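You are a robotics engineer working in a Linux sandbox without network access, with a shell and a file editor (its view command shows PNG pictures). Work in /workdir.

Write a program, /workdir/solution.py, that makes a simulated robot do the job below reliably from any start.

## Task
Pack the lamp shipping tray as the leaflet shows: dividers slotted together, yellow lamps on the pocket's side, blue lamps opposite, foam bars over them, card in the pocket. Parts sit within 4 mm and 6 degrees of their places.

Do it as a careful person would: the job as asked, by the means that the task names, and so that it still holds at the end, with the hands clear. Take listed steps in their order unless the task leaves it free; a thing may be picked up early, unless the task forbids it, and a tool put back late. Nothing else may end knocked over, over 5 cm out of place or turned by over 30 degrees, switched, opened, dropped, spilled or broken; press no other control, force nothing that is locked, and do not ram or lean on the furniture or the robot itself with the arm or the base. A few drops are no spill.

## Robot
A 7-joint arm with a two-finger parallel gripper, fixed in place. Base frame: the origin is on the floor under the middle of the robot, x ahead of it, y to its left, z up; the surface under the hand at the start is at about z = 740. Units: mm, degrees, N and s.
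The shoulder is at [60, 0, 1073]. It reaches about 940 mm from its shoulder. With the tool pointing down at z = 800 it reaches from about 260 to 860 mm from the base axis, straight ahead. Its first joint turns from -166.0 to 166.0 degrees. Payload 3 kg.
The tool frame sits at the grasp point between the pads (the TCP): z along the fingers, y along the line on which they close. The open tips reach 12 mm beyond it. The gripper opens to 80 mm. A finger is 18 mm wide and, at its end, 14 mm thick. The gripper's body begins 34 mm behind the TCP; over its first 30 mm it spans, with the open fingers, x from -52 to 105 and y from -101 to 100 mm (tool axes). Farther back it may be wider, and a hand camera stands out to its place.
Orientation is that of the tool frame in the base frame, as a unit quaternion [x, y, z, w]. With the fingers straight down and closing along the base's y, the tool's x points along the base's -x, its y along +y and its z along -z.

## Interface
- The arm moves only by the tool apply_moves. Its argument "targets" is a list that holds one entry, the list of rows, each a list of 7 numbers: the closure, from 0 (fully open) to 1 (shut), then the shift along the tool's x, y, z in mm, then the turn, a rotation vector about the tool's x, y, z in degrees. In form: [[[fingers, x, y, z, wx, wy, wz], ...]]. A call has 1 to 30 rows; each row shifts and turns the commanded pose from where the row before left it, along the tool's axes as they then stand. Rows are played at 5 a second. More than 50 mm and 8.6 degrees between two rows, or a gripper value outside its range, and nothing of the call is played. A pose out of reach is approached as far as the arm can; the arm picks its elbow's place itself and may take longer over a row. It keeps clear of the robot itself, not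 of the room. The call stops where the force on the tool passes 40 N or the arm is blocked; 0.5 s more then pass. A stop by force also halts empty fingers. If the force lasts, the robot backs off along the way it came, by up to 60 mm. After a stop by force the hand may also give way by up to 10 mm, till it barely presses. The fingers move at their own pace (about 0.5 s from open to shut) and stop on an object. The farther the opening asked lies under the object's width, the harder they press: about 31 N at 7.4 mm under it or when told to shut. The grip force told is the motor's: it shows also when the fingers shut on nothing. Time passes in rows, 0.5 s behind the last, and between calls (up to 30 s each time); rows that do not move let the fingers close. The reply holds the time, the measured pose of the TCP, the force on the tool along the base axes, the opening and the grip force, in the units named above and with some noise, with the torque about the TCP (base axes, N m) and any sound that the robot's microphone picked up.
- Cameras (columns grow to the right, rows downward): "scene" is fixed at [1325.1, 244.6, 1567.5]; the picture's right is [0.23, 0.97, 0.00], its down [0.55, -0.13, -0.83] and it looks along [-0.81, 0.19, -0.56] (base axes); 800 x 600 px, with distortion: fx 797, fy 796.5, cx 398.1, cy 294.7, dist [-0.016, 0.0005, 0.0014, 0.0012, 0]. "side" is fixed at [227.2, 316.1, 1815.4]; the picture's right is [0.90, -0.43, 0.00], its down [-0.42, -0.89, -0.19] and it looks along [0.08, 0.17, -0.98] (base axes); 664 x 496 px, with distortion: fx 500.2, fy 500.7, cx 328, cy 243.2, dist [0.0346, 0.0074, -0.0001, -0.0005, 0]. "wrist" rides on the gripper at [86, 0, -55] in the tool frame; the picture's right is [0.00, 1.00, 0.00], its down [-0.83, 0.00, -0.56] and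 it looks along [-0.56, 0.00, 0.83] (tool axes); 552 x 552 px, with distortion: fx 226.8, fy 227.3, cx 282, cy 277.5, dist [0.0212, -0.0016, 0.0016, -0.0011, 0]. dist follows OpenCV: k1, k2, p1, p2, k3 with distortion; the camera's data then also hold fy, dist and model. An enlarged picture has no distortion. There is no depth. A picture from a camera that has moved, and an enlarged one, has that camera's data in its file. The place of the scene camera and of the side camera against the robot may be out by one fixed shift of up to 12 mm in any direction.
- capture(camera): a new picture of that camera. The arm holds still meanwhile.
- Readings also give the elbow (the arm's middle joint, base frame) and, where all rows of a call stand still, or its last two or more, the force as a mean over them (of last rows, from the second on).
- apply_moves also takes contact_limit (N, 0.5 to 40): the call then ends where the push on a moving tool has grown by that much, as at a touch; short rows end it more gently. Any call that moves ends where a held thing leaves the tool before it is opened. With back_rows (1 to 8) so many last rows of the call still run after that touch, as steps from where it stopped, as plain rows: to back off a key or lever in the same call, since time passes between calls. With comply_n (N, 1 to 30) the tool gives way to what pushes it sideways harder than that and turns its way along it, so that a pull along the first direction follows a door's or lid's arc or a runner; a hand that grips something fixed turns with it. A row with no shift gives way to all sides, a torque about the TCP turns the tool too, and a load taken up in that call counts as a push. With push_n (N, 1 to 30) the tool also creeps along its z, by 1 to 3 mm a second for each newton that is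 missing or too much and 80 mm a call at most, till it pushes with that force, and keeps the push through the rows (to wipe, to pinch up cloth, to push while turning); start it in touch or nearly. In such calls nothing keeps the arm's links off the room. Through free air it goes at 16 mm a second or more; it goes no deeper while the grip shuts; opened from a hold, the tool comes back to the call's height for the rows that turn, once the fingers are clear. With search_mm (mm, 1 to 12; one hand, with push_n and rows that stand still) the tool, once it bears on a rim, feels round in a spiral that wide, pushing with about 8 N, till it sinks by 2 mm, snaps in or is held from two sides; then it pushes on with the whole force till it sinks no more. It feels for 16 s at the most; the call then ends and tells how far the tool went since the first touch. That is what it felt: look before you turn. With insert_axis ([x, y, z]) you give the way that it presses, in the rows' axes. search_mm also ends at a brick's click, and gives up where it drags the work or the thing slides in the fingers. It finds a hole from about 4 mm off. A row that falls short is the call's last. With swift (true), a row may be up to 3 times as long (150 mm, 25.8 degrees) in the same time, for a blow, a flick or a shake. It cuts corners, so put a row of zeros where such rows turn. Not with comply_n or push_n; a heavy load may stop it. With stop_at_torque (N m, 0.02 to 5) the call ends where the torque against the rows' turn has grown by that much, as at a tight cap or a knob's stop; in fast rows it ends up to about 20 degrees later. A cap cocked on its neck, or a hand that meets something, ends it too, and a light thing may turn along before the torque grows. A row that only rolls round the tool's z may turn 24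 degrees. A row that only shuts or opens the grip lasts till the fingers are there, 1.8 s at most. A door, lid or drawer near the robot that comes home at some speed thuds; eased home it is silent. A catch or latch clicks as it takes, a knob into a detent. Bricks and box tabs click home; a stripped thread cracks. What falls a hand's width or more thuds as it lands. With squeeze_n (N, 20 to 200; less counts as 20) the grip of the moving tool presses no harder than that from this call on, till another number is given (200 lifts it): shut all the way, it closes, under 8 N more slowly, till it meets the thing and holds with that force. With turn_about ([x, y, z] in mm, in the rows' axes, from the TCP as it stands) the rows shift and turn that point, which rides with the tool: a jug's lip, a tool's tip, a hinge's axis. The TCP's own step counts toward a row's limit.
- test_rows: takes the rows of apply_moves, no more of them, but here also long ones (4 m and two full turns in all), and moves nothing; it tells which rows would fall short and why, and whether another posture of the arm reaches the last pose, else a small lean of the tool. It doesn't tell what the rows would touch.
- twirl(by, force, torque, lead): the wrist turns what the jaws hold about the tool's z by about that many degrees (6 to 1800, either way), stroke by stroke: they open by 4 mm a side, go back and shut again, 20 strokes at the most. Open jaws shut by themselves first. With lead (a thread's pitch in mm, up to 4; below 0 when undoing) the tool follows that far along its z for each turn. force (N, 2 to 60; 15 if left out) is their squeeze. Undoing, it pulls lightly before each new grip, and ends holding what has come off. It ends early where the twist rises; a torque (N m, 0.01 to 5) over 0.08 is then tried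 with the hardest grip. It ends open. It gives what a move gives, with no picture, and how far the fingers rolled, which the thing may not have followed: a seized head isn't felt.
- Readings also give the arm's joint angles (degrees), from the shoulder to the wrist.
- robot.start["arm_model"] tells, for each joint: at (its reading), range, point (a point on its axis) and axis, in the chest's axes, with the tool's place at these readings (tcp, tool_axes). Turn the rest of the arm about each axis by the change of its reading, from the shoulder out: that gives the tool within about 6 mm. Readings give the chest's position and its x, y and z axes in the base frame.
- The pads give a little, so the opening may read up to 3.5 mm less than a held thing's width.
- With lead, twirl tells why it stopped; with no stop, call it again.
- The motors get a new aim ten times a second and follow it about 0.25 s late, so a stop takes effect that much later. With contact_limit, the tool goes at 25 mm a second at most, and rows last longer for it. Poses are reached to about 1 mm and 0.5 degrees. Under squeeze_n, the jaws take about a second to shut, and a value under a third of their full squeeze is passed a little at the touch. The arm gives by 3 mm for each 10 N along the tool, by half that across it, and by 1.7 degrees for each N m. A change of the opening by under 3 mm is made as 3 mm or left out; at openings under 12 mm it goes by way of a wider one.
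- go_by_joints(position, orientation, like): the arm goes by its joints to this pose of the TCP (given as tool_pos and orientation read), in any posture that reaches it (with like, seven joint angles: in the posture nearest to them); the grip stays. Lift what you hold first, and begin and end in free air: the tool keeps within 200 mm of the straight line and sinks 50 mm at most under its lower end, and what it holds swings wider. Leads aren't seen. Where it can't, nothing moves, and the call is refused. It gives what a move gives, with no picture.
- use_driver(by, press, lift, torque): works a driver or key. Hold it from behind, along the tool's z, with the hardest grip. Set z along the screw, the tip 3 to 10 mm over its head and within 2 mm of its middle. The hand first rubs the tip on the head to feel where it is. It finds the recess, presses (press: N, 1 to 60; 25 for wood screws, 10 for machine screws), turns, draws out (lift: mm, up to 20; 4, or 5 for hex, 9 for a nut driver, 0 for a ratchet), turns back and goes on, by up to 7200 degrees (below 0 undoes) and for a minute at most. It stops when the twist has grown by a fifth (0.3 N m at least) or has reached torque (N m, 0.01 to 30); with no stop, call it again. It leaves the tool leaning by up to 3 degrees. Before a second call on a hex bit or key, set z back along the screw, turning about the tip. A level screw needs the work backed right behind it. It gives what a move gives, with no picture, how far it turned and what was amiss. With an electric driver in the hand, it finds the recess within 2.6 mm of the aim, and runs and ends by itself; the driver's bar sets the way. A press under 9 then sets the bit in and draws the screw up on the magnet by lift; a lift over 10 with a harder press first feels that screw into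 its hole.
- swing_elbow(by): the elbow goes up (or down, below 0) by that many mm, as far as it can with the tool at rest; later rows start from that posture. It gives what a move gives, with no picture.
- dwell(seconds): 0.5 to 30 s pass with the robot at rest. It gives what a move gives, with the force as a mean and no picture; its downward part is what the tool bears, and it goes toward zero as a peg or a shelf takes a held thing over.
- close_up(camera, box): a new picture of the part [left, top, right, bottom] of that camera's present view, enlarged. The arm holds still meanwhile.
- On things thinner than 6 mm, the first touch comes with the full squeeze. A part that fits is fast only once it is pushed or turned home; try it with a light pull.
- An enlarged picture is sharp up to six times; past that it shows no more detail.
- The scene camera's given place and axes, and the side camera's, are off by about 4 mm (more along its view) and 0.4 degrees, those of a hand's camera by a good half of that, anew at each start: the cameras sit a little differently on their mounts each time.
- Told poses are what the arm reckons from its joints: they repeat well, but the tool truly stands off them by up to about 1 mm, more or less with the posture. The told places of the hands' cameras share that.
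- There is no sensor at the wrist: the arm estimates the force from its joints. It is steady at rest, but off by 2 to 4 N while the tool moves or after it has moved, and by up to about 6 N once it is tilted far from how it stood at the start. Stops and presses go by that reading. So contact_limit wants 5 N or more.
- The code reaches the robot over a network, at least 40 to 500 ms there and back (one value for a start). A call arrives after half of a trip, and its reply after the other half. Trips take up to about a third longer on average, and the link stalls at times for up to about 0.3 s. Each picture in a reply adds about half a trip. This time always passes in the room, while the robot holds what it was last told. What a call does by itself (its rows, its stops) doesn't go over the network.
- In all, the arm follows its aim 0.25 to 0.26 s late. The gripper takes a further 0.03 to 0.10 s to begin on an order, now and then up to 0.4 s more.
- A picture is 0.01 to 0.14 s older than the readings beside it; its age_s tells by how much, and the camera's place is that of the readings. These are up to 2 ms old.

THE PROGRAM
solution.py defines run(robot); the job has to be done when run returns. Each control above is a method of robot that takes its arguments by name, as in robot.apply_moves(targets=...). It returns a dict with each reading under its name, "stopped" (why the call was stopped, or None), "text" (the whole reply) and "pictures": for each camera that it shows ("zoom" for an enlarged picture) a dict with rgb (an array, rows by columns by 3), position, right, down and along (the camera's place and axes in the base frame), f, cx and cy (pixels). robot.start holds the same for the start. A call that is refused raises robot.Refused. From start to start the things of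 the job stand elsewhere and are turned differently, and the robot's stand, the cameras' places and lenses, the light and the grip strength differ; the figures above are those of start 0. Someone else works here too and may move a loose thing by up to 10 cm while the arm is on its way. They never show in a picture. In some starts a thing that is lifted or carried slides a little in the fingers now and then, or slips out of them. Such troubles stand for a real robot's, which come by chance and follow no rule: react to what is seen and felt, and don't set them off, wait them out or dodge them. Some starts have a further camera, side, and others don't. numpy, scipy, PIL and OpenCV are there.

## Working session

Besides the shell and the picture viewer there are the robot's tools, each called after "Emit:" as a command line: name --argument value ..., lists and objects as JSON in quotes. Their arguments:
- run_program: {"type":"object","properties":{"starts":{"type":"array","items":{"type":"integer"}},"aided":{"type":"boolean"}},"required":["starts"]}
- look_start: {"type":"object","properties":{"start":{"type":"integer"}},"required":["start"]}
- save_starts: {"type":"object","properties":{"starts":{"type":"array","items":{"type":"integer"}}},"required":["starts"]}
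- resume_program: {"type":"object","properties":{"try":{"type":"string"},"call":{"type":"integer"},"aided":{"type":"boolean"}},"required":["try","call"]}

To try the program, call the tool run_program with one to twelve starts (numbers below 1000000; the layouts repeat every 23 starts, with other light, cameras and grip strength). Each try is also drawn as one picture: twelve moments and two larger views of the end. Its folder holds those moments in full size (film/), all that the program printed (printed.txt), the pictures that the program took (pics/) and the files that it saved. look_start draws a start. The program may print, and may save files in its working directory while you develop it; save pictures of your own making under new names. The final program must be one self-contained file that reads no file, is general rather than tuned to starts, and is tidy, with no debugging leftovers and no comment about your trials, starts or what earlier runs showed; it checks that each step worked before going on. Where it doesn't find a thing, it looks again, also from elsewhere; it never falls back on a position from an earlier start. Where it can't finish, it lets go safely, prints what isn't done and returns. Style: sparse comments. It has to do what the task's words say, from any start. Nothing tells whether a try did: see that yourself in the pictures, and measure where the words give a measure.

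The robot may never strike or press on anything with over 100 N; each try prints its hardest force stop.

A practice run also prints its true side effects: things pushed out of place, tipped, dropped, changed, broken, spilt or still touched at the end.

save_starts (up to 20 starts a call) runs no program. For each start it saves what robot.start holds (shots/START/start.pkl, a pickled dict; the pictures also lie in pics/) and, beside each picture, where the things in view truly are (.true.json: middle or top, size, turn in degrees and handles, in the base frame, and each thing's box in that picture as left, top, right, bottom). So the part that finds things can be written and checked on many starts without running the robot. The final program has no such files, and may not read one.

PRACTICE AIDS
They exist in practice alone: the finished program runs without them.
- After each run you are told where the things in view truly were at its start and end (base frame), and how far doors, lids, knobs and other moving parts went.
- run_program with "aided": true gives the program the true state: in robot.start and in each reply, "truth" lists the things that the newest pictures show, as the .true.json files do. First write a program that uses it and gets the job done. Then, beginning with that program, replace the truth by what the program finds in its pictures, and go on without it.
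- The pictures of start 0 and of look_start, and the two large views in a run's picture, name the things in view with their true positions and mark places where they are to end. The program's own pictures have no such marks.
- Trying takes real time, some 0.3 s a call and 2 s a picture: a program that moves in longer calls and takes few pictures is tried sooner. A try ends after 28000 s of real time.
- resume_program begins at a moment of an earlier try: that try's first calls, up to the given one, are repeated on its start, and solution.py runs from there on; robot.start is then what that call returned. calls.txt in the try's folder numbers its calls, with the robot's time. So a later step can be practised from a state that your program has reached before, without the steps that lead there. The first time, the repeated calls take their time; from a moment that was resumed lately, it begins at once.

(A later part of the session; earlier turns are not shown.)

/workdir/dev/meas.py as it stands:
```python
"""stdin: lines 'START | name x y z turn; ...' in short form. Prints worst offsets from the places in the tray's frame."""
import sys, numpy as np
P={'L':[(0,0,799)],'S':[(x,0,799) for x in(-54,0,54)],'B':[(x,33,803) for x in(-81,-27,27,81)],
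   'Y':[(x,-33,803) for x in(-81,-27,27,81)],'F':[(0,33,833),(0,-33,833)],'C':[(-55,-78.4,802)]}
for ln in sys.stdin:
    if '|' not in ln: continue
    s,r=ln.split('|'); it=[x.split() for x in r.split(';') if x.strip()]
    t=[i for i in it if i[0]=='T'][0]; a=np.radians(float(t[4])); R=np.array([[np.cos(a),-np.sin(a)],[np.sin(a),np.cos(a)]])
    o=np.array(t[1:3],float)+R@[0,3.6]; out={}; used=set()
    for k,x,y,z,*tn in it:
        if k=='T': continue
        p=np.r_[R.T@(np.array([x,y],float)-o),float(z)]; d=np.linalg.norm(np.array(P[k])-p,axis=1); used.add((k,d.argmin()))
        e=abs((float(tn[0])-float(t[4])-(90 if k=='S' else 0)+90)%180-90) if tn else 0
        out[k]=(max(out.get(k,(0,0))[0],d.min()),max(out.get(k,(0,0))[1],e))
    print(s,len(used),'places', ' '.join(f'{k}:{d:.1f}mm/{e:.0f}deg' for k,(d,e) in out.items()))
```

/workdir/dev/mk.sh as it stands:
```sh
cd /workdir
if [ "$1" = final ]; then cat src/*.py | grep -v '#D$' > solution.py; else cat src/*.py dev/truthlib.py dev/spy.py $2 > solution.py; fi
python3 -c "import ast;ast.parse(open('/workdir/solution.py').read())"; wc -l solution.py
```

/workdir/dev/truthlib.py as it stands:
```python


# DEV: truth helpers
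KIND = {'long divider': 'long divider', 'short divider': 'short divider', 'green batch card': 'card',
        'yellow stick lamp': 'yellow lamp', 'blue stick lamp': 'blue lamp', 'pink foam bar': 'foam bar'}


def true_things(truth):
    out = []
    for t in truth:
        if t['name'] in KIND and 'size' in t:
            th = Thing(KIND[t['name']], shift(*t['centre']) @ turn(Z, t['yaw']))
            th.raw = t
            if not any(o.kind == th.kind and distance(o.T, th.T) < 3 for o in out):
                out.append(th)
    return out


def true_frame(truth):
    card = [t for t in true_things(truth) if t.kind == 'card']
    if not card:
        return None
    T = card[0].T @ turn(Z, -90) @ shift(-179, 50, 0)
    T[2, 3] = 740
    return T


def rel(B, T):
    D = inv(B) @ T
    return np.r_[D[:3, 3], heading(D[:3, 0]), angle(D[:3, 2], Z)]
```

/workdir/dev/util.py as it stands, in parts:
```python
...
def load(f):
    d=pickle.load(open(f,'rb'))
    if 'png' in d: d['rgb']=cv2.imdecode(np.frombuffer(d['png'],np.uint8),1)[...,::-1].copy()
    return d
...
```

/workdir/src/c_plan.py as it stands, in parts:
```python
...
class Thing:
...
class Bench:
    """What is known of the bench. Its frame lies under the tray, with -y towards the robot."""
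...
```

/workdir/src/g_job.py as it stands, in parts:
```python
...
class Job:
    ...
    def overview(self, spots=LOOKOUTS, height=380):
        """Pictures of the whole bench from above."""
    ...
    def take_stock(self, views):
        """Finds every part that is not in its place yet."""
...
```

```bash
cd /workdir && cat > dev/res209.py <<'E'


# DEV: goes on from a saved state
def resumed_explore(self):
    import glob, json
    from PIL import Image
    d = pickle.load(open('/workdir/runs/055_start209/state.pkl', 'rb'))
    b = self.bench = Bench(d['T'])
    b.tray, b.stand, b.rack, b.fixtures, b.clutter, b.front, b.sheets = [d[k] for k in ('tray', 'stand', 'rack', 'fixtures', 'clutter', 'front', 'sheets')]
    b.things = [Thing(k, T) for k, T in d['things']]
    self.camera.mount, self.camera.grey = d['mount'], d['grey']
    views = self.overview()
    self.take_stock(views)
    self.first_views = views


Job.explore = resumed_explore
E
sh dev/mk.sh dev dev/res209.py; sed -n 1,60p src/d_cam.py
```

```text
2186 solution.py


# ---------------------------------------------------------------- pictures

# Hue, its tolerance, and the least and most strength of colour, all against the bench's grey.
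HUES = {'wood': (-51, 14, .2, 1.), 'yellow': (-79, 13, .4, 9), 'pink': (12, 30, .16, 9),
        'blue': (138, 24, .3, 9), 'green': (-141, 30, .2, 9)}
COLOURS = (*HUES, 'white', 'grey', 'dark')


def ramp(x, zero, one):
    return np.clip((x - zero) / (one - zero), 0, 1)


def blur(image, sigma):
    return cv2.GaussianBlur(image, (0, 0), sigma)


def grown(mask, size):
    return cv2.dilate(mask.astype(np.uint8), np.ones((size, size))) > 0


class Camera:
    """What is learnt of a camera: the correction to its told pose and the bench's colour in it."""

    def __init__(self):
        self.mount, self.grey = np.zeros(6), np.full(3, 100.)

    def learn_grey(self, views, points):
        pixels = np.vstack([view.rgb[v[seen], u[seen]] for view in views
                            for v, u, seen in [view.locate(view.project(points))]])
        if len(pixels) > 50:
            pixels = pixels[np.argsort(pixels[:, 1])]
            self.grey = np.median(pixels[len(pixels) // 2:int(.85 * len(pixels))], axis=0) + 1.


class View:
    def __init__(self, picture, camera, tool=None, width=80.):
        self.rgb, self.camera = picture['rgb'], camera
        u, _, vt = np.linalg.svd(np.transpose([picture[k] for k in ('right', 'down', 'along')]))
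        self.told = pose(picture['position'], u @ vt)
        self.f = np.array([picture['f'], picture.get('fy', picture['f'])])
        self.centre = np.array([picture['cx'], picture['cy']])
        self.dist = [float(k) for k in picture.get('dist', ())]
        self.size = np.array(self.rgb.shape[1::-1])
        self.open = np.ones(self.rgb.shape[:2], np.uint8)
        if tool is not None:
            for box in hand_boxes(width)[5:] + [[-1.], [1.]]:
                self.open[self.outline(put(tool, lattice(*box.T)))] = 0
            body = lattice([23], span(-100, 100, 20), (-60, -33))
            self.open[self.outline(put(tool, body))] = 0

    @property
    def T(self):
        return self.told @ shift(*self.camera.mount[:3]) @ turn(self.camera.mount[3:])

    @property
    def eye(self):
        return self.T[:3, 3]
```

Emit:
resume_program --try "055_start209" --call 204

```text
start 209: the program crashed; ended at 380 s after 0 calls; force stops 0; side effects: none; picture: runs/059_start209/film.png
truly, at the start (base frame, mm): long divider middle [632.0, 236.0, 765.0], turned 42.0 degrees; short divider middle [496.0, 310.0, 771.0], turned 45.0 degrees; short divider middle [520.0, 286.0, 771.0], turned 45.0 degrees; short divider middle [543.0, 263.0, 771.0], turned 45.0 degrees; green batch card middle [473.0, 333.0, 783.0], turned 45.0 degrees; yellow stick lamp middle [138.0, 537.0, 805.0], turned -45.0 degrees; yellow stick lamp middle [-10.0, 585.0, 797.0], turned 142.0 degrees; yellow stick lamp middle [226.0, 624.0, 805.0], turned -45.0 degrees; yellow stick lamp middle [24.0, 523.0, 797.0], turned -13.0 degrees; pink foam bar middle [163.0, 409.0, 749.0], turned -46.0 degrees; blue stick lamp middle [175.0, 488.0, 797.0], turned 83.0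 degrees; blue stick lamp middle [283.0, 817.0, 797.0], turned -99.0 degrees; blue stick lamp middle [365.0, 702.0, 797.0], turned -51.0 degrees; blue stick lamp middle [96.0, 716.0, 797.0], turned 176.0 degrees; pink foam bar middle [312.0, 370.0, 749.0], turned -42.0 degrees; lamp shipping tray middle [379.0, 492.0, 775.0], turned -45.0 degrees
truly, at the end (base frame, mm): long divider middle [383.0, 494.0, 799.0], turned 135.0 degrees; short divider middle [345.0, 533.0, 799.0], turned 45.0 degrees; short divider middle [383.0, 495.0, 799.0], turned 45.0 degrees; short divider middle [421.0, 456.0, 799.0], turned 45.0 degrees; green batch card middle [473.0, 333.0, 783.0], turned 45.0 degrees; yellow stick lamp middle [138.0, 537.0, 805.0], turned -45.0 degrees; yellow stick lamp middle [-10.0, 585.0, 797.0], turned 142.0 degrees; yellow stick lamp middle [226.0, 624.0, 805.0], turned -45.0 degrees; yellow stick lamp middle [24.0, 523.0, 797.0], turned -13.0 degrees; pink foam bar middle [163.0, 409.0, 749.0], turned -46.0 degrees; blue stick lamp middle [387.0, 537.0, 803.0], turned 83.0 degrees; blue stick lamp middle [350.0, 858.0, 755.0], turned 125.0 degrees; blue stick lamp middle [348.0, 576.0, 803.0], turned -52.0 degrees; blue stick lamp middle [425.0, 499.0, 803.0], turned 176.0 degrees; pink foam bar middle [312.0, 370.0, 749.0], turned -42.0 degrees; yellow plug middle [89.0, 782.0, 746.0], turned -45.0 degrees
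Traceback (most recent call last):
  File "solution.py", line 2040, in run
    job = Job(robot)
  File "solution.py", line 1582, in __init__
    self.camera = HandCamera(self.arm)
                  ~~~~~~~~~~^^^^^^^^^^
  File "solution.py", line 965, in __init__
    self.full = View(arm.robot.start['pictures']['wrist'], self)
                     ~~~~~~~~~~~~~~~~~~~~~~~~~~~^^^^^^^^^
KeyError: 'wrist'
```

```bash
cd /workdir && cat >> dev/res209.py <<'E'
plain_run = run


def run(robot):
    robot.start['pictures'].update(robot.capture(camera='wrist')['pictures'])
    plain_run(robot)
E
sh dev/mk.sh dev dev/res209.py; sed -n 155,186p src/d_cam.py
```

```text
2192 solution.py
        changed = binary_opening(change > .05, around)
        news = copy.copy(self)
        news.colours = self.colours * grown(changed, 3)[..., None]
        news.thin_edges = self.thin_edges * grown(changed, 9)[..., None]
        return news


class HandCamera(Camera):
    def __init__(self, arm):
        super().__init__()
        self.arm = arm
        self.full = View(arm.robot.start['pictures']['wrist'], self)
        self.on_tool = inv(arm.T) @ self.full.told

    def tool_pose(self, eye, azimuth, lean):
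        """The tool's pose that puts the camera at eye."""
        T = fingers_down(azimuth, lean)
        return moved(T, eye - (T @ self.on_tool)[:3, 3])

    def take(self, points=None):
        """A picture, enlarged to the points if any are given."""
        side = size = self.full.size[0]
        if points is not None:
            uv = np.clip(self.full.pixels(put(inv(self.arm.T @ self.on_tool), points)), 0, side)
            size = int(np.clip(np.ptp(uv, axis=0).max() + 16, side / 3, side))
        if size > .85 * side:
            picture = self.arm.robot.capture(camera='wrist')['pictures']['wrist']
        else:
            left, top = np.clip((uv.min(axis=0) + uv.max(axis=0) - size) / 2, 0, side - size).astype(int)
            box = [int(left), int(top), int(left) + size, int(top) + size]
            picture = self.arm.robot.close_up(camera='wrist', box=box)['pictures']['zoom']
        return View(picture, self, self.arm.T, self.arm.width)
```

Emit:
resume_program --try "055_start209" --call 204

```text
start 209: the program ran to its end; ended at 986 s after 326 calls; force stops 0; side effects: none; picture: runs/060_start209/film.png
truly, at the start (base frame, mm): long divider middle [632.0, 236.0, 765.0], turned 42.0 degrees; short divider middle [496.0, 310.0, 771.0], turned 45.0 degrees; short divider middle [520.0, 286.0, 771.0], turned 45.0 degrees; short divider middle [543.0, 263.0, 771.0], turned 45.0 degrees; green batch card middle [473.0, 333.0, 783.0], turned 45.0 degrees; yellow stick lamp middle [138.0, 537.0, 805.0], turned -45.0 degrees; yellow stick lamp middle [-10.0, 585.0, 797.0], turned 142.0 degrees; yellow stick lamp middle [226.0, 624.0, 805.0], turned -45.0 degrees; yellow stick lamp middle [24.0, 523.0, 797.0], turned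 -13.0 degrees; pink foam bar middle [163.0, 409.0, 749.0], turned -46.0 degrees; blue stick lamp middle [175.0, 488.0, 797.0], turned 83.0 degrees; blue stick lamp middle [283.0, 817.0, 797.0], turned -99.0 degrees; blue stick lamp middle [365.0, 702.0, 797.0], turned -51.0 degrees; blue stick lamp middle [96.0, 716.0, 797.0], turned 176.0 degrees; pink foam bar middle [312.0, 370.0, 749.0], turned -42.0 degrees; lamp shipping tray middle [379.0, 492.0, 775.0], turned -45.0 degrees
truly, at the end (base frame, mm): long divider middle [383.0, 494.0, 799.0], turned 135.0 degrees; short divider middle [344.0, 532.0, 799.0], turned 45.0 degrees; short divider middle [382.0, 494.0, 799.0], turned 45.0 degrees; short divider middle [420.0, 456.0, 799.0], turned 45.0 degrees; green batch card middle [289.0, 478.0, 802.0], turned 135.0 degrees; yellow stick lamp middle [302.0, 528.0, 803.0], turned -44.0 degrees; yellow stick lamp middle [340.0, 490.0, 803.0], turned 142.0 degrees; yellow stick lamp middle [416.0, 414.0, 803.0], turned -15.0 degrees; yellow stick lamp middle [377.0, 453.0, 803.0], turned -13.0 degrees; pink foam bar middle [405.0, 518.0, 833.0], turned -45.0 degrees; blue stick lamp middle [386.0, 537.0, 803.0], turned 83.0 degrees; blue stick lamp middle [462.0, 461.0, 803.0], turned -90.0 degrees; blue stick lamp middle [348.0, 575.0, 803.0], turned -52.0 degrees; blue stick lamp middle [425.0, 499.0, 803.0], turned 176.0 degrees; pink foam bar middle [358.0, 471.0, 833.0], turned -45.0 degrees; lamp shipping tray middle [380.0, 492.0, 775.0], turned -45.0 degrees
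```

```bash
cd /workdir && grep -v -E '^  stock|^ *$' runs/060_start209/printed.txt | cut -c1-220 | head -60
```

```text
       blue lamp [-277.  213.   57.   45.    0.] e0.14 c0.47
       blue lamp [-265.  222.   45.   41.   38.] e0.34 c0.59
       blue lamp [392. -60.  57.  45.   0.] e0.18 c0.31
       blue lamp [ 391. -105.   57.   45.    0.] e0.18 c0.27
       blue lamp [398. -52.  52.  48.   8.] e0.27 c0.29
       blue lamp [-280.  233.   16.   81.   90.] e0.51 c0.86
       yellow lamp [-202.  -19.   65.   45.    0.] e0.66 c0.70
       yellow lamp [-202. -143.   65.   45.    0.] e0.68 c0.66
       yellow lamp [-341. -213.   57.   45.    0.] e0.68 c0.59
       yellow lamp [-273. -233.   57.   45.    0.] e0.70 c0.53
       yellow lamp [-446.   -8.   57.   45.    0.] e0.10 c0.32
       yellow lamp [-407.   -7.   57.   45.    0.] e0.11 c0.24
       yellow lamp [-452.  -26.   57.   45.    0.] e0.06 c0.20
       yellow lamp [ 47. 205.  57.  45.   0.] e0.21 c0.21
       foam bar [ -94. -216.    9.   -1.    0.] e0.67 c0.92
       foam bar [  39. -138.    9.    3.    0.] e0.66 c0.94
       foam bar [  -5. -140.    9.    3.    0.] e0.41 c0.52
       foam bar [ -50. -216.    9.   -0.    0.] e0.43 c0.49
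       foam bar [  83. -136.    9.    3.    0.] e0.43 c0.45
       foam bar [-139. -216.    9.   -1.    0.] e0.49 c0.39
       card [179. -49.  43.  90.   0.] e0.48 c0.40
       card [431.  32.   1. -87.  90.] e0.31 c0.73
       card [391.  30.   1.  93.  90.] e0.13 c0.73
       card [430.  33.   0. -85.  88.] e0.31 c0.76
       card [ 422.   11.   -1. -177.   86.] e0.33 c0.54
  missing {} front -274.5 [call 31 p7 t418 real 24 cpu 15 345MB]
yellow lamp STAGE cost 49 G [ 0.  0. 32.] [-0.  0.  0.] skew 0.0 open 56 from [-202.  -19.   65.  -90.    0.] to [-420. -209.   57.  -60.    0.] [call 31 p7 t418 real 54 cpu 45 345MB]
   look e0.67 c0.35 shift [-0.2 -0.2  0. ] 
   look e0.64 c0.47 shift [ 0.3 -0.   0. ] 
   gripped 31.4 41.0 off [ 0.5  0.1 -0.5]  [ 77.  35.  -2. 106.   2.  40.  29.]
   in hand e0.60 -> 0.69 [-0.8  0.  -0.3  0.   1. ] was  now 
   rests e0.66 c0.31 [ -0.1  -0.4   0.  105.    0. ]  true 
blue lamp STAGE cost 256 G [-10.   0. -46.] [  -0. -120.   -0.] skew 0.0 open 48 from [-280.  233.   16.  171.   90.] to [360. 100.  16.  90.  90.] [call 53 p11 t488 real 87 cpu 62 345MB]
   look e0.67 c0.65 shift [ 0.  -0.   1.2] 
   look e0.77 c0.61 shift [ 0.  -0.2  0.1] 
   gripped 24.0 41.1 off [0.3 0.5 0.1]  [  66.   80.   14.   46.  -42.   26. -112.]
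   in hand e0.53 -> 0.62 [2.1 0.  1.4 0.  0.4] was  now 
   rests e0.55 c0.64 [-0.   0.1 -1.7 15.   0.7]  true 
blue lamp packs cost 104 G [ 0.  0. 38.] [-0. 42.  0.] skew 0.0 open 56 from [362. 100.  16. -28.  90.] to [81. 33. 63. -0.  0.] [call 77 p15 t556 real 106 cpu 64 345MB]
   look e0.70 c0.56 shift [ 0.  -0.1 -0. ] 
   look e0.75 c0.57 shift [0.  0.  0.2] 
   gripped 31.0 41.5 off [-0.4 -1.2  0.5]  [ 52.  58. -19.  86. -48.  44. -57.]
   stop@90: stopped in row 4: the held thing left the tool; the commanded pose is  [0.7 1.  2.4]
Looking again: stopped in row 4: the held thing left the tool; the commanded pose is now the measured one
[call 90 p17 t581 real 112 cpu 64 345MB]
       blue lamp [357.  98.  57.  45.   0.] e0.18 c0.44
       blue lamp [397. -66.  57.  45.   0.] e0.21 c0.31
       blue lamp [ 393. -103.   57.   45.    0.] e0.19 c0.27
       blue lamp [398. -52.  52.  49.   8.] e0.27 c0.29
       blue lamp [368.  96.  50.  43.  21.] e0.21 c0.45
       blue lamp [ 361.  111.   16. -179.   90.] e0.65 c0.79
       blue lamp [-277.  237.   16.   79.   90.] e0.01 c0.08
       blue lamp [353.  96.  94. 172. 102.] e0.12 c0.12
       yellow lamp [-202. -143.   65.   45.    0.] e0.68 c0.65
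       yellow lamp [-341. -213.   57.   45.    0.] e0.70 c0.60
       yellow lamp [-273. -233.   57.   45.    0.] e0.69 c0.54
       yellow lamp [-420. -210.   57.   45.    0.] e0.52 c0.48
       yellow lamp [-450.   -7.   57.   45.    0.] e0.10 c0.28
       yellow lamp [-403.   -3.   57.   45.    0.] e0.13 c0.22
       yellow lamp [-453. -146.   57.   45.    0.] e0.08 c0.13
```

View /workdir/runs/060_start209/film.png

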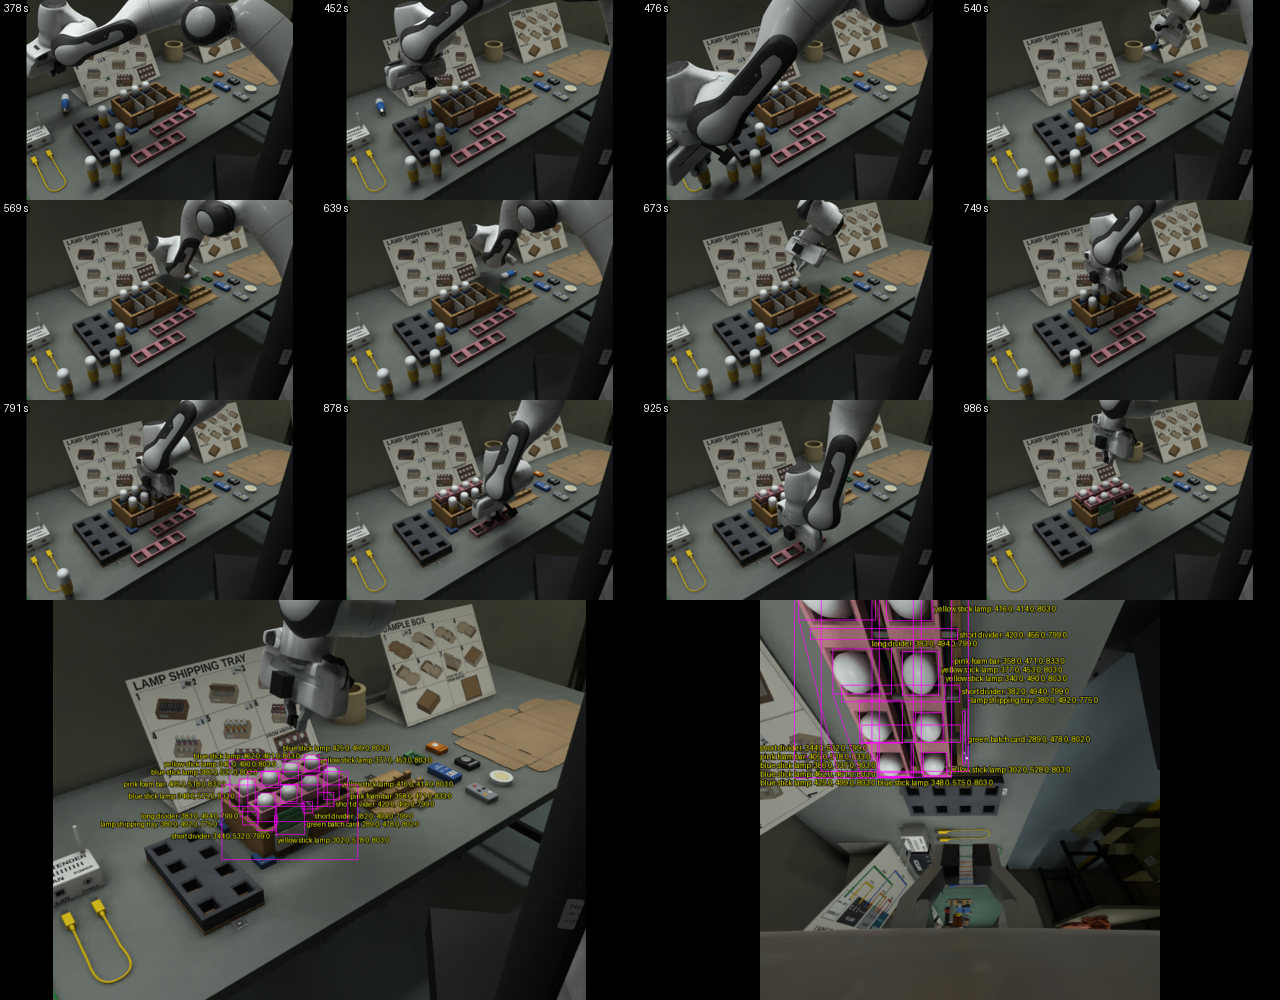

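```bash
cd /workdir && sh dev/mk.sh final && md5sum solution.py && cp solution.py bak/final_ctx12.py && rm -rf bak/src_ctx12 && cp -r src bak/src_ctx12
```

```text
2017 solution.py
40e6e742289b2e2af501e6797b5b45ce  solution.py
```

Emit:
run_program --starts '[212,213,214,215]'

```text
start 212: the program ran to its end; ended at 1128 s after 580 calls; force stops 0; side effects: none; picture: runs/061_start212/film.png
truly, at the start (base frame, mm): long divider middle [603.0, 216.0, 765.0], turned 50.0 degrees; short divider middle [496.0, 310.0, 771.0], turned 45.0 degrees; short divider middle [520.0, 286.0, 771.0], turned 45.0 degrees; short divider middle [543.0, 263.0, 771.0], turned 45.0 degrees; green batch card middle [473.0, 333.0, 783.0], turned 45.0 degrees; yellow stick lamp middle [439.0, 601.0, 797.0], turned 31.0 degrees; yellow stick lamp middle [167.0, 765.0, 797.0], turned 174.0 degrees; yellow stick lamp middle [251.0, 305.0, 797.0], turned -49.0 degrees; yellow stick lamp middle [269.0, 668.0, 805.0], turned -45.0 degrees; pink foam bar middle [160.0, 412.0, 749.0], turned -46.0 degrees; blue stick lamp middle [14.0, 653.0, 797.0], turned -18.0 degrees; blue stick lamp middle [322.0, 739.0, 797.0], turned 51.0 degrees; blue stick lamp middle [376.0, 685.0, 797.0], turned -168.0 degrees; blue stick lamp middle [271.0, 873.0, 797.0], turned 74.0 degrees; pink foam bar middle [302.0, 364.0, 749.0], turned -46.0 degrees; yellow lead middle [2.0, 731.0, 743.0]
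truly, at the end (base frame, mm): long divider middle [382.0, 494.0, 799.0], turned 135.0 degrees; short divider middle [345.0, 533.0, 799.0], turned 45.0 degrees; short divider middle [421.0, 457.0, 799.0], turned 45.0 degrees; short divider middle [382.0, 495.0, 799.0], turned 45.0 degrees; green batch card middle [288.0, 478.0, 802.0], turned 135.0 degrees; yellow stick lamp middle [301.0, 529.0, 803.0], turned 31.0 degrees; yellow stick lamp middle [379.0, 452.0, 803.0], turned 174.0 degrees; yellow stick lamp middle [340.0, 491.0, 803.0], turned 56.0 degrees; yellow stick lamp middle [417.0, 414.0, 803.0], turned -48.0 degrees; pink foam bar middle [405.0, 518.0, 833.0], turned -45.0 degrees; blue stick lamp middle [348.0, 575.0, 803.0], turned -18.0 degrees; blue stick lamp middle [424.0, 499.0, 803.0], turned -68.0 degrees; blue stick lamp middle [386.0, 537.0, 803.0], turned 113.0 degrees; blue stick lamp middle [463.0, 461.0, 803.0], turned 139.0 degrees; pink foam bar middle [359.0, 471.0, 833.0], turned -45.0 degrees; lamp shipping tray middle [380.0, 492.0, 775.0], turned -45.0 degrees
Looking again: stopped in row 5: the held thing left the tool; the commanded pose is now the measured one
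Looking again: something is in the way of the hand
The tray is packed.

start 213: the program ran to its end; ended at 659 s after 397 calls; force stops 0; side effects: none; picture: runs/061_start213/film.png
truly, at the start (base frame, mm): long divider middle [631.0, 570.0, 771.0], turned 90.0 degrees; short divider middle [532.0, 570.0, 771.0], turned 90.0 degrees; short divider middle [565.0, 570.0, 771.0], turned 90.0 degrees; short divider middle [598.0, 570.0, 771.0], turned 90.0 degrees; green batch card middle [499.0, 570.0, 783.0], turned 90.0 degrees; yellow stick lamp middle [-23.0, 773.0, 797.0], turned 72.0 degrees; yellow stick lamp middle [159.0, 395.0, 797.0], turned 134.0 degrees; yellow stick lamp middle [-24.0, 621.0, 797.0], turned -51.0 degrees; yellow stick lamp middle [250.0, 751.0, 797.0], turned -38.0 degrees; pink foam bar middle [330.0, 401.0, 749.0], turned 1.0 degrees; blue stick lamp middle [-53.0, 526.0, 797.0], turned -163.0 degrees; blue stick lamp middle [80.0, 388.0, 797.0], turned -179.0 degrees; blue stick lamp middle [92.0, 802.0, 797.0], turned 158.0 degrees; blue stick lamp middle [-24.0, 402.0, 797.0], turned 163.0 degrees; pink foam bar middle [290.0, 491.0, 749.0], turned 0.0 degrees; lamp shipping tray middle [320.0, 616.0, 775.0], turned 0.0 degrees
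truly, at the end (base frame, mm): long divider middle [320.0, 620.0, 799.0], turned -180.0 degrees; short divider middle [267.0, 620.0, 799.0], turned 90.0 degrees; short divider middle [320.0, 621.0, 799.0], turned 90.0 degrees; short divider middle [374.0, 621.0, 799.0], turned 90.0 degrees; green batch card middle [264.0, 542.0, 802.0], turned 180.0 degrees; yellow stick lamp middle [347.0, 588.0, 803.0], turned 72.0 degrees; yellow stick lamp middle [401.0, 587.0, 803.0], turned 105.0 degrees; yellow stick lamp middle [293.0, 587.0, 803.0], turned -51.0 degrees; yellow stick lamp middle [240.0, 587.0, 803.0], turned -38.0 degrees; pink foam bar middle [320.0, 653.0, 833.0], turned -1.0 degrees; blue stick lamp middle [240.0, 654.0, 803.0], turned -163.0 degrees; blue stick lamp middle [347.0, 654.0, 803.0], turned -134.0 degrees; blue stick lamp middle [401.0, 653.0, 803.0], turned -158.0 degrees; blue stick lamp middle [292.0, 654.0, 803.0], turned -152.0 degrees; pink foam bar middle [320.0, 587.0, 833.0], turned 0.0 degrees; lamp shipping tray middle [320.0, 616.0, 775.0], turned 0.0 degrees
The tray is packed.

start 214: the program ran to its end; ended at 615 s after 394 calls; force stops 0; side effects: none; picture: runs/061_start214/film.png
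truly, at the start (base frame, mm): long divider middle [792.0, 274.0, 765.0], turned 48.0 degrees; short divider middle [673.0, 345.0, 771.0], turned 45.0 degrees; short divider middle [697.0, 322.0, 771.0], turned 45.0 degrees; short divider middle [720.0, 298.0, 771.0], turned 45.0 degrees; green batch card middle [650.0, 368.0, 783.0], turned 45.0 degrees; yellow stick lamp middle [346.0, 521.0, 797.0], turned 134.0 degrees; yellow stick lamp middle [302.0, 757.0, 797.0], turned -67.0 degrees; yellow stick lamp middle [295.0, 470.0, 797.0], turned 156.0 degrees; yellow stick lamp middle [463.0, 769.0, 797.0], turned 1.0 degrees; pink foam bar middle [454.0, 317.0, 749.0], turned 137.0 degrees; blue stick lamp middle [268.0, 619.0, 805.0], turned -45.0 degrees; blue stick lamp middle [206.0, 547.0, 797.0], turned 153.0 degrees; blue stick lamp middle [180.0, 634.0, 797.0], turned 119.0 degrees; blue stick lamp middle [519.0, 736.0, 797.0], turned 108.0 degrees; pink foam bar middle [487.0, 411.0, 749.0], turned 131.0 degrees
truly, at the end (base frame, mm): long divider middle [559.0, 529.0, 799.0], turned 135.0 degrees; short divider middle [598.0, 491.0, 799.0], turned 45.0 degrees; short divider middle [559.0, 529.0, 799.0], turned 46.0 degrees; short divider middle [521.0, 567.0, 799.0], turned 45.0 degrees; green batch card middle [465.0, 513.0, 802.0], turned 135.0 degrees; yellow stick lamp middle [478.0, 563.0, 803.0], turned 133.0 degrees; yellow stick lamp middle [555.0, 486.0, 803.0], turned -67.0 degrees; yellow stick lamp middle [516.0, 525.0, 803.0], turned 156.0 degrees; yellow stick lamp middle [594.0, 449.0, 803.0], turned 46.0 degrees; pink foam bar middle [582.0, 553.0, 833.0], turned 135.0 degrees; blue stick lamp middle [524.0, 610.0, 803.0],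 turned -44.0 degrees; blue stick lamp middle [602.0, 534.0, 803.0], turned 155.0 degrees; blue stick lamp middle [640.0, 497.0, 803.0], turned 75.0 degrees; blue stick lamp middle [563.0, 571.0, 803.0], turned 152.0 degrees; pink foam bar middle [535.0, 506.0, 833.0], turned 135.0 degrees; lamp shipping tray middle [556.0, 527.0, 775.0], turned -45.0 degrees
The tray is packed.

start 215: the program ran to its end; ended at 675 s after 361 calls; force stops 0; side effects: none; picture: runs/061_start215/film.png
truly, at the start (base frame, mm): long divider middle [774.0, 122.0, 765.0], turned 39.0 degrees; short divider middle [709.0, 239.0, 771.0], turned 45.0 degrees; short divider middle [732.0, 216.0, 771.0], turned 45.0 degrees; short divider middle [755.0, 192.0, 771.0], turned 45.0 degrees; green batch card middle [685.0, 262.0, 783.0], turned 45.0 degrees; yellow stick lamp middle [284.0, 564.0, 797.0], turned -60.0 degrees; yellow stick lamp middle [590.0, 611.0, 797.0], turned -108.0 degrees; yellow stick lamp middle [541.0, 296.0, 797.0], turned 141.0 degrees; yellow stick lamp middle [517.0, 658.0, 772.0], turned 125.0 degrees; pink foam bar middle [379.0, 324.0, 749.0], turned -56.0 degrees; blue stick lamp middle [359.0, 675.0, 797.0], turned -68.0 degrees; blue stick lamp middle [422.0, 403.0, 797.0], turned -143.0 degrees; blue stick lamp middle [175.0, 558.0, 797.0], turned -84.0 degrees; blue stick lamp middle [459.0, 783.0, 797.0], turned -116.0 degrees; pink foam bar middle [587.0, 137.0, 749.0], turned -46.0 degrees; remote middle [751.0, 6.0, 748.0], turned -48.0 degrees
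truly, at the end (base frame, mm): long divider middle [594.0, 423.0, 799.0], turned 135.0 degrees; short divider middle [632.0, 385.0, 799.0], turned 45.0 degrees; short divider middle [594.0, 423.0, 799.0], turned 45.0 degrees; short divider middle [556.0, 462.0, 799.0], turned 45.0 degrees; green batch card middle [499.0, 407.0, 802.0], turned 135.0 degrees; yellow stick lamp middle [552.0, 420.0, 803.0], turned -61.0 degrees; yellow stick lamp middle [589.0, 381.0, 803.0], turned -138.0 degrees; yellow stick lamp middle [514.0, 459.0, 803.0], turned 141.0 degrees; yellow stick lamp middle [629.0, 343.0, 803.0], turned -14.0 degrees; pink foam bar middle [570.0, 401.0, 833.0], turned -45.0 degrees; blue stick lamp middle [637.0, 428.0, 803.0], turned -69.0 degrees; blue stick lamp middle [560.0, 505.0, 803.0], turned -143.0 degrees; blue stick lamp middle [674.0, 389.0, 803.0], turned -40.0 degrees; blue stick lamp middle [600.0, 466.0, 803.0], turned -11.0 degrees; pink foam bar middle [618.0, 448.0, 833.0], turned -45.0 degrees; lamp shipping tray middle [592.0, 421.0, 775.0], turned -45.0 degrees
The tray is packed.
```

Emit:
run_program --starts '[216,217,218,219]'

```text
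start 216: the program ran to its end; ended at 650 s after 381 calls; force stops 0; side effects: none; picture: runs/062_start216/film.png
truly, at the start (base frame, mm): long divider middle [740.0, 146.0, 765.0], turned 46.0 degrees; short divider middle [673.0, 274.0, 771.0], turned 45.0 degrees; short divider middle [697.0, 251.0, 771.0], turned 45.0 degrees; short divider middle [720.0, 228.0, 771.0], turned 45.0 degrees; green batch card middle [650.0, 298.0, 783.0], turned 45.0 degrees; yellow stick lamp middle [564.0, 613.0, 797.0], turned 126.0 degrees; yellow stick lamp middle [534.0, 668.0, 797.0], turned -81.0 degrees; yellow stick lamp middle [388.0, 748.0, 797.0], turned 2.0 degrees; yellow stick lamp middle [480.0, 718.0, 797.0], turned 72.0 degrees; pink foam bar middle [398.0, 317.0, 749.0], turned -41.0 degrees; blue stick lamp middle [201.0, 603.0, 797.0], turned 44.0 degrees; blue stick lamp middle [219.0, 485.0, 797.0], turned 110.0 degrees; blue stick lamp middle [299.0, 451.0, 797.0], turned -158.0 degrees; blue stick lamp middle [275.0, 656.0, 797.0], turned 179.0 degrees; pink foam bar middle [468.0, 355.0, 749.0], turned -45.0 degrees; lamp shipping tray middle [556.0, 457.0, 775.0], turned -45.0 degrees
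truly, at the end (base frame, mm): long divider middle [558.0, 460.0, 799.0], turned 135.0 degrees; short divider middle [596.0, 421.0, 799.0], turned 45.0 degrees; short divider middle [558.0, 459.0, 799.0], turned 45.0 degrees; short divider middle [519.0, 497.0, 799.0], turned 45.0 degrees; green batch card middle [465.0, 442.0, 802.0], turned 135.0 degrees; yellow stick lamp middle [515.0, 456.0, 803.0], turned 126.0 degrees; yellow stick lamp middle [553.0, 417.0, 803.0], turned -157.0 degrees; yellow stick lamp middle [592.0, 378.0, 803.0], turned 62.0 degrees; yellow stick lamp middle [477.0, 493.0, 803.0], turned 27.0 degrees; pink foam bar middle [580.0, 482.0, 833.0], turned -45.0 degrees; blue stick lamp middle [523.0, 540.0, 803.0], turned 44.0 degrees; blue stick lamp middle [639.0, 426.0, 803.0], turned 66.0 degrees; blue stick lamp middle [562.0, 501.0, 803.0], turned -158.0 degrees; blue stick lamp middle [600.0, 463.0, 803.0], turned 180.0 degrees; pink foam bar middle [535.0, 437.0, 833.0], turned -45.0 degrees; lamp shipping tray middle [555.0, 457.0, 775.0], turned -45.0 degrees
The tray is packed.

start 217: the program ran to its end; ended at 735 s after 388 calls; force stops 0; side effects: none; picture: runs/062_start217/film.png
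truly, at the start (base frame, mm): long divider middle [740.0, 221.0, 765.0], turned 49.0 degrees; short divider middle [638.0, 310.0, 771.0], turned 45.0 degrees; short divider middle [661.0, 286.0, 771.0], turned 45.0 degrees; short divider middle [684.0, 263.0, 771.0], turned 45.0 degrees; green batch card middle [614.0, 333.0, 783.0], turned 45.0 degrees; yellow stick lamp middle [394.0, 787.0, 797.0], turned 14.0 degrees; yellow stick lamp middle [186.0, 551.0, 797.0], turned -154.0 degrees; yellow stick lamp middle [367.0, 624.0, 805.0], turned -45.0 degrees; yellow stick lamp middle [592.0, 624.0, 797.0], turned -97.0 degrees; pink foam bar middle [379.0, 316.0, 749.0], turned -45.0 degrees; blue stick lamp middle [235.0, 438.0, 797.0], turned 173.0 degrees; blue stick lamp middle [212.0, 701.0, 797.0], turned -1.0 degrees; blue stick lamp middle [138.0, 616.0, 797.0], turned -4.0 degrees; blue stick lamp middle [509.0, 670.0, 797.0], turned -114.0 degrees; pink foam bar middle [442.0, 369.0, 749.0], turned 136.0 degrees
truly, at the end (base frame, mm): long divider middle [524.0, 494.0, 799.0], turned 135.0 degrees; short divider middle [562.0, 456.0, 799.0], turned 45.0 degrees; short divider middle [524.0, 495.0, 799.0], turned 45.0 degrees; short divider middle [485.0, 532.0, 799.0], turned 45.0 degrees; green batch card middle [429.0, 478.0, 802.0], turned 135.0 degrees; yellow stick lamp middle [481.0, 490.0, 803.0], turned 44.0 degrees; yellow stick lamp middle [520.0, 452.0, 803.0], turned -154.0 degrees; yellow stick lamp middle [443.0, 529.0, 803.0], turned -45.0 degrees; yellow stick lamp middle [557.0, 414.0, 803.0], turned -142.0 degrees; pink foam bar middle [546.0, 518.0, 833.0], turned -45.0 degrees; blue stick lamp middle [605.0, 460.0, 803.0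], turned 98.0 degrees; blue stick lamp middle [566.0, 499.0, 803.0], turned -1.0 degrees; blue stick lamp middle [489.0, 575.0, 803.0], turned -4.0 degrees; blue stick lamp middle [528.0, 536.0, 803.0], turned 20.0 degrees; pink foam bar middle [500.0, 471.0, 833.0], turned 135.0 degrees; lamp shipping tray middle [521.0, 492.0, 775.0], turned -45.0 degrees
The tray is packed.

start 218: the program ran to its end; ended at 669 s after 401 calls; force stops 0; side effects: none; picture: runs/062_start218/film.png
truly, at the start (base frame, mm): long divider middle [744.0, -322.0, 765.0], turned 8.0 degrees; short divider middle [720.0, -182.0, 771.0], turned 0.0 degrees; short divider middle [720.0, -215.0, 771.0], turned 0.0 degrees; short divider middle [720.0, -248.0, 771.0], turned 0.0 degrees; green batch card middle [720.0, -149.0, 783.0], turned 0.0 degrees; yellow stick lamp middle [586.0, 174.0, 797.0], turned 145.0 degrees; yellow stick lamp middle [650.0, 178.0, 797.0], turned 27.0 degrees; yellow stick lamp middle [896.0, 177.0, 797.0], turned 124.0 degrees; yellow stick lamp middle [702.0, 394.0, 797.0], turned -62.0 degrees; pink foam bar middle [558.0, 24.0, 749.0], turned -99.0 degrees; blue stick lamp middle [554.0, 345.0, 797.0], turned -13.0 degrees; blue stick lamp middle [626.0, 382.0, 797.0], turned 117.0 degrees; blue stick lamp middle [870.0, 362.0, 797.0], turned -176.0 degrees; blue stick lamp middle [793.0, 361.0, 797.0], turned -90.0 degrees; pink foam bar middle [639.0, 30.0, 749.0], turned -90.0 degrees; remote middle [585.0, -377.0, 748.0], turned -93.0 degrees
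truly, at the end (base frame, mm): long divider middle [771.0, 30.0, 799.0], turned 90.0 degrees; short divider middle [771.0, -24.0, 799.0], turned 0.0 degrees; short divider middle [771.0, 30.0, 799.0], turned 0.0 degrees; short divider middle [771.0, 84.0, 799.0], turned 0.0 degrees; green batch card middle [691.0, 85.0, 802.0], turned 90.0 degrees; yellow stick lamp middle [737.0, 57.0, 803.0], turned 145.0 degrees; yellow stick lamp middle [737.0, -51.0, 803.0], turned 26.0 degrees; yellow stick lamp middle [737.0, 3.0, 803.0], turned 64.0 degrees; yellow stick lamp middle [738.0, 110.0, 803.0], turned -62.0 degrees; pink foam bar middle [803.0, 30.0, 833.0], turned -90.0 degrees; blue stick lamp middle [804.0, 111.0, 803.0], turned -13.0 degrees; blue stick lamp middle [803.0, 3.0, 803.0], turned 117.0 degrees; blue stick lamp middle [803.0, 57.0, 803.0], turned -116.0 degrees; blue stick lamp middle [804.0, -51.0, 803.0], turned -60.0 degrees; pink foam bar middle [738.0, 31.0, 833.0], turned -91.0 degrees; lamp shipping tray middle [767.0, 30.0, 775.0], turned -90.0 degrees
The tray is packed.

start 219: the program ran to its end; ended at 641 s after 395 calls; force stops 0; side effects: none; picture: runs/062_start219/film.png
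truly, at the start (base frame, mm): long divider middle [620.0, 238.0, 765.0], turned 52.0 degrees; short divider middle [496.0, 310.0, 771.0], turned 45.0 degrees; short divider middle [520.0, 286.0, 771.0], turned 45.0 degrees; short divider middle [543.0, 263.0, 771.0], turned 45.0 degrees; green batch card middle [473.0, 333.0, 783.0], turned 45.0 degrees; yellow stick lamp middle [103.0, 474.0, 797.0], turned -145.0 degrees; yellow stick lamp middle [208.0, 801.0, 797.0], turned 76.0 degrees; yellow stick lamp middle [278.0, 815.0, 797.0], turned 92.0 degrees; yellow stick lamp middle [68.0, 700.0, 797.0], turned -161.0 degrees; pink foam bar middle [244.0, 329.0, 749.0], turned -49.0 degrees; blue stick lamp middle [14.0, 482.0, 797.0], turned 95.0 degrees; blue stick lamp middle [39.0, 643.0, 797.0], turned 151.0 degrees; blue stick lamp middle [179.0, 671.0, 805.0], turned -45.0 degrees; blue stick lamp middle [163.0, 762.0, 797.0], turned -153.0 degrees; pink foam bar middle [289.0, 402.0, 749.0], turned -45.0 degrees; lamp shipping tray middle [379.0, 492.0, 775.0], turned -45.0 degrees
truly, at the end (base frame, mm): long divider middle [382.0, 494.0, 799.0], turned 135.0 degrees; short divider middle [382.0, 494.0, 799.0], turned 45.0 degrees; short divider middle [420.0, 455.0, 799.0], turned 45.0 degrees; short divider middle [344.0, 532.0, 799.0], turned 45.0 degrees; green batch card middle [287.0, 476.0, 802.0], turned 135.0 degrees; yellow stick lamp middle [340.0, 490.0, 803.0], turned -145.0 degrees; yellow stick lamp middle [416.0, 414.0, 803.0], turned 106.0 degrees; yellow stick lamp middle [377.0, 453.0, 803.0], turned 17.0 degrees; yellow stick lamp middle [302.0, 528.0, 803.0], turned -162.0 degrees; pink foam bar middle [406.0, 519.0, 833.0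], turned -45.0 degrees; blue stick lamp middle [386.0, 537.0, 803.0], turned 95.0 degrees; blue stick lamp middle [425.0, 499.0, 803.0], turned 151.0 degrees; blue stick lamp middle [349.0, 576.0, 803.0], turned -45.0 degrees; blue stick lamp middle [463.0, 460.0, 803.0], turned -108.0 degrees; pink foam bar middle [360.0, 471.0, 833.0], turned -45.0 degrees; lamp shipping tray middle [380.0, 492.0, 775.0], turned -45.0 degrees
The tray is packed.
```

```bash
cd /workdir && python3 dev/meas.py <<'E'
212 | L 382 494 799 135; S 345 533 799 45; S 421 457 799 45; S 382 495 799 45; C 288 478 802 135; Y 301 529 803; Y 379 452 803; Y 340 491 803; Y 417 414 803; F 405 518 833 -45; B 348 575 803; B 424 499 803; B 386 537 803; B 463 461 803; F 359 471 833 -45; T 380 492 775 -45
213 | L 320 620 799 -180; S 267 620 799 90; S 320 621 799 90; S 374 621 799 90; C 264 542 802 180; Y 347 588 803; Y 401 587 803; Y 293 587 803; Y 240 587 803; F 320 653 833 -1; B 240 654 803; B 347 654 803; B 401 653 803; B 292 654 803; F 320 587 833 0; T 320 616 775 0
214 | L 559 529 799 135; S 598 491 799 45; S 559 529 799 46; S 521 567 799 45; C 465 513 802 135; Y 478 563 803; Y 555 486 803; Y 516 525 803; Y 594 449 803; F 582 553 833 135; B 524 610 803; B 602 534 803; B 640 497 803; B 563 571 803; F 535 506 833 135; T 556 527 775 -45
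215 | L 594 423 799 135; S 632 385 799 45; S 594 423 799 45; S 556 462 799 45; C 499 407 802 135; Y 552 420 803; Y 589 381 803; Y 514 459 803; Y 629 343 803; F 570 401 833 -45; B 637 428 803; B 560 505 803; B 674 389 803; B 600 466 803; F 618 448 833 -45; T 592 421 775 -45
216 | L 558 460 799 135; S 596 421 799 45; S 558 459 799 45; S 519 497 799 45; C 465 442 802 135; Y 515 456 803; Y 553 417 803; Y 592 378 803; Y 477 493 803; F 580 482 833 -45; B 523 540 803; B 639 426 803; B 562 501 803; B 600 463 803; F 535 437 833 -45; T 555 457 775 -45
217 | L 524 494 799 135; S 562 456 799 45; S 524 495 799 45; S 485 532 799 45; C 429 478 802 135; Y 481 490 803; Y 520 452 803; Y 443 529 803; Y 557 414 803; F 546 518 833 -45; B 605 460 803; B 566 499 803; B 489 575 803; B 528 536 803; F 500 471 833 135; T 521 492 775 -45
218 | L 771 30 799 90; S 771 -24 799 0; S 771 30 799 0; S 771 84 799 0; C 691 85 802 90; Y 737 57 803; Y 737 -51 803; Y 737 3 803; Y 738 110 803; F 803 30 833 -90; B 804 111 803; B 803 3 803; B 803 57 803; B 804 -51 803; F 738 31 833 -91; T 767 30 775 -90
219 | L 382 494 799 135; S 382 494 799 45; S 420 455 799 45; S 344 532 799 45; C 287 476 802 135; Y 340 490 803; Y 416 414 803; Y 377 453 803; Y 302 528 803; F 406 519 833 -45; B 386 537 803; B 425 499 803; B 349 576 803; B 463 460 803; F 360 471 833 -45; T 380 492 775 -45
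E
```

```text
212  15 places L:0.8mm/0deg S:0.7mm/0deg C:0.2mm/0deg Y:1.1mm/0deg F:0.9mm/0deg B:1.0mm/0deg
213  15 places L:0.4mm/0deg S:1.4mm/0deg C:1.3mm/0deg Y:1.4mm/0deg F:0.4mm/1deg B:1.7mm/0deg
214  15 places L:0.7mm/0deg S:1.3mm/1deg C:0.8mm/0deg Y:1.5mm/0deg F:0.3mm/0deg B:1.6mm/0deg
215  15 places L:0.8mm/0deg S:0.8mm/0deg C:1.2mm/0deg Y:1.5mm/0deg F:1.4mm/0deg B:1.3mm/0deg
216  15 places L:0.6mm/0deg S:0.8mm/0deg C:2.0mm/0deg Y:1.1mm/0deg F:1.2mm/0deg B:1.0mm/0deg
217  15 places L:0.7mm/0deg S:0.8mm/0deg C:0.2mm/0deg Y:0.7mm/0deg F:0.9mm/0deg B:1.0mm/0deg
218  15 places L:0.4mm/0deg S:0.4mm/0deg C:1.2mm/0deg Y:1.1mm/0deg F:1.1mm/1deg B:0.6mm/0deg
219  15 places L:0.8mm/0deg S:1.5mm/0deg C:2.3mm/0deg Y:1.6mm/0deg F:1.1mm/0deg B:0.9mm/0deg
```

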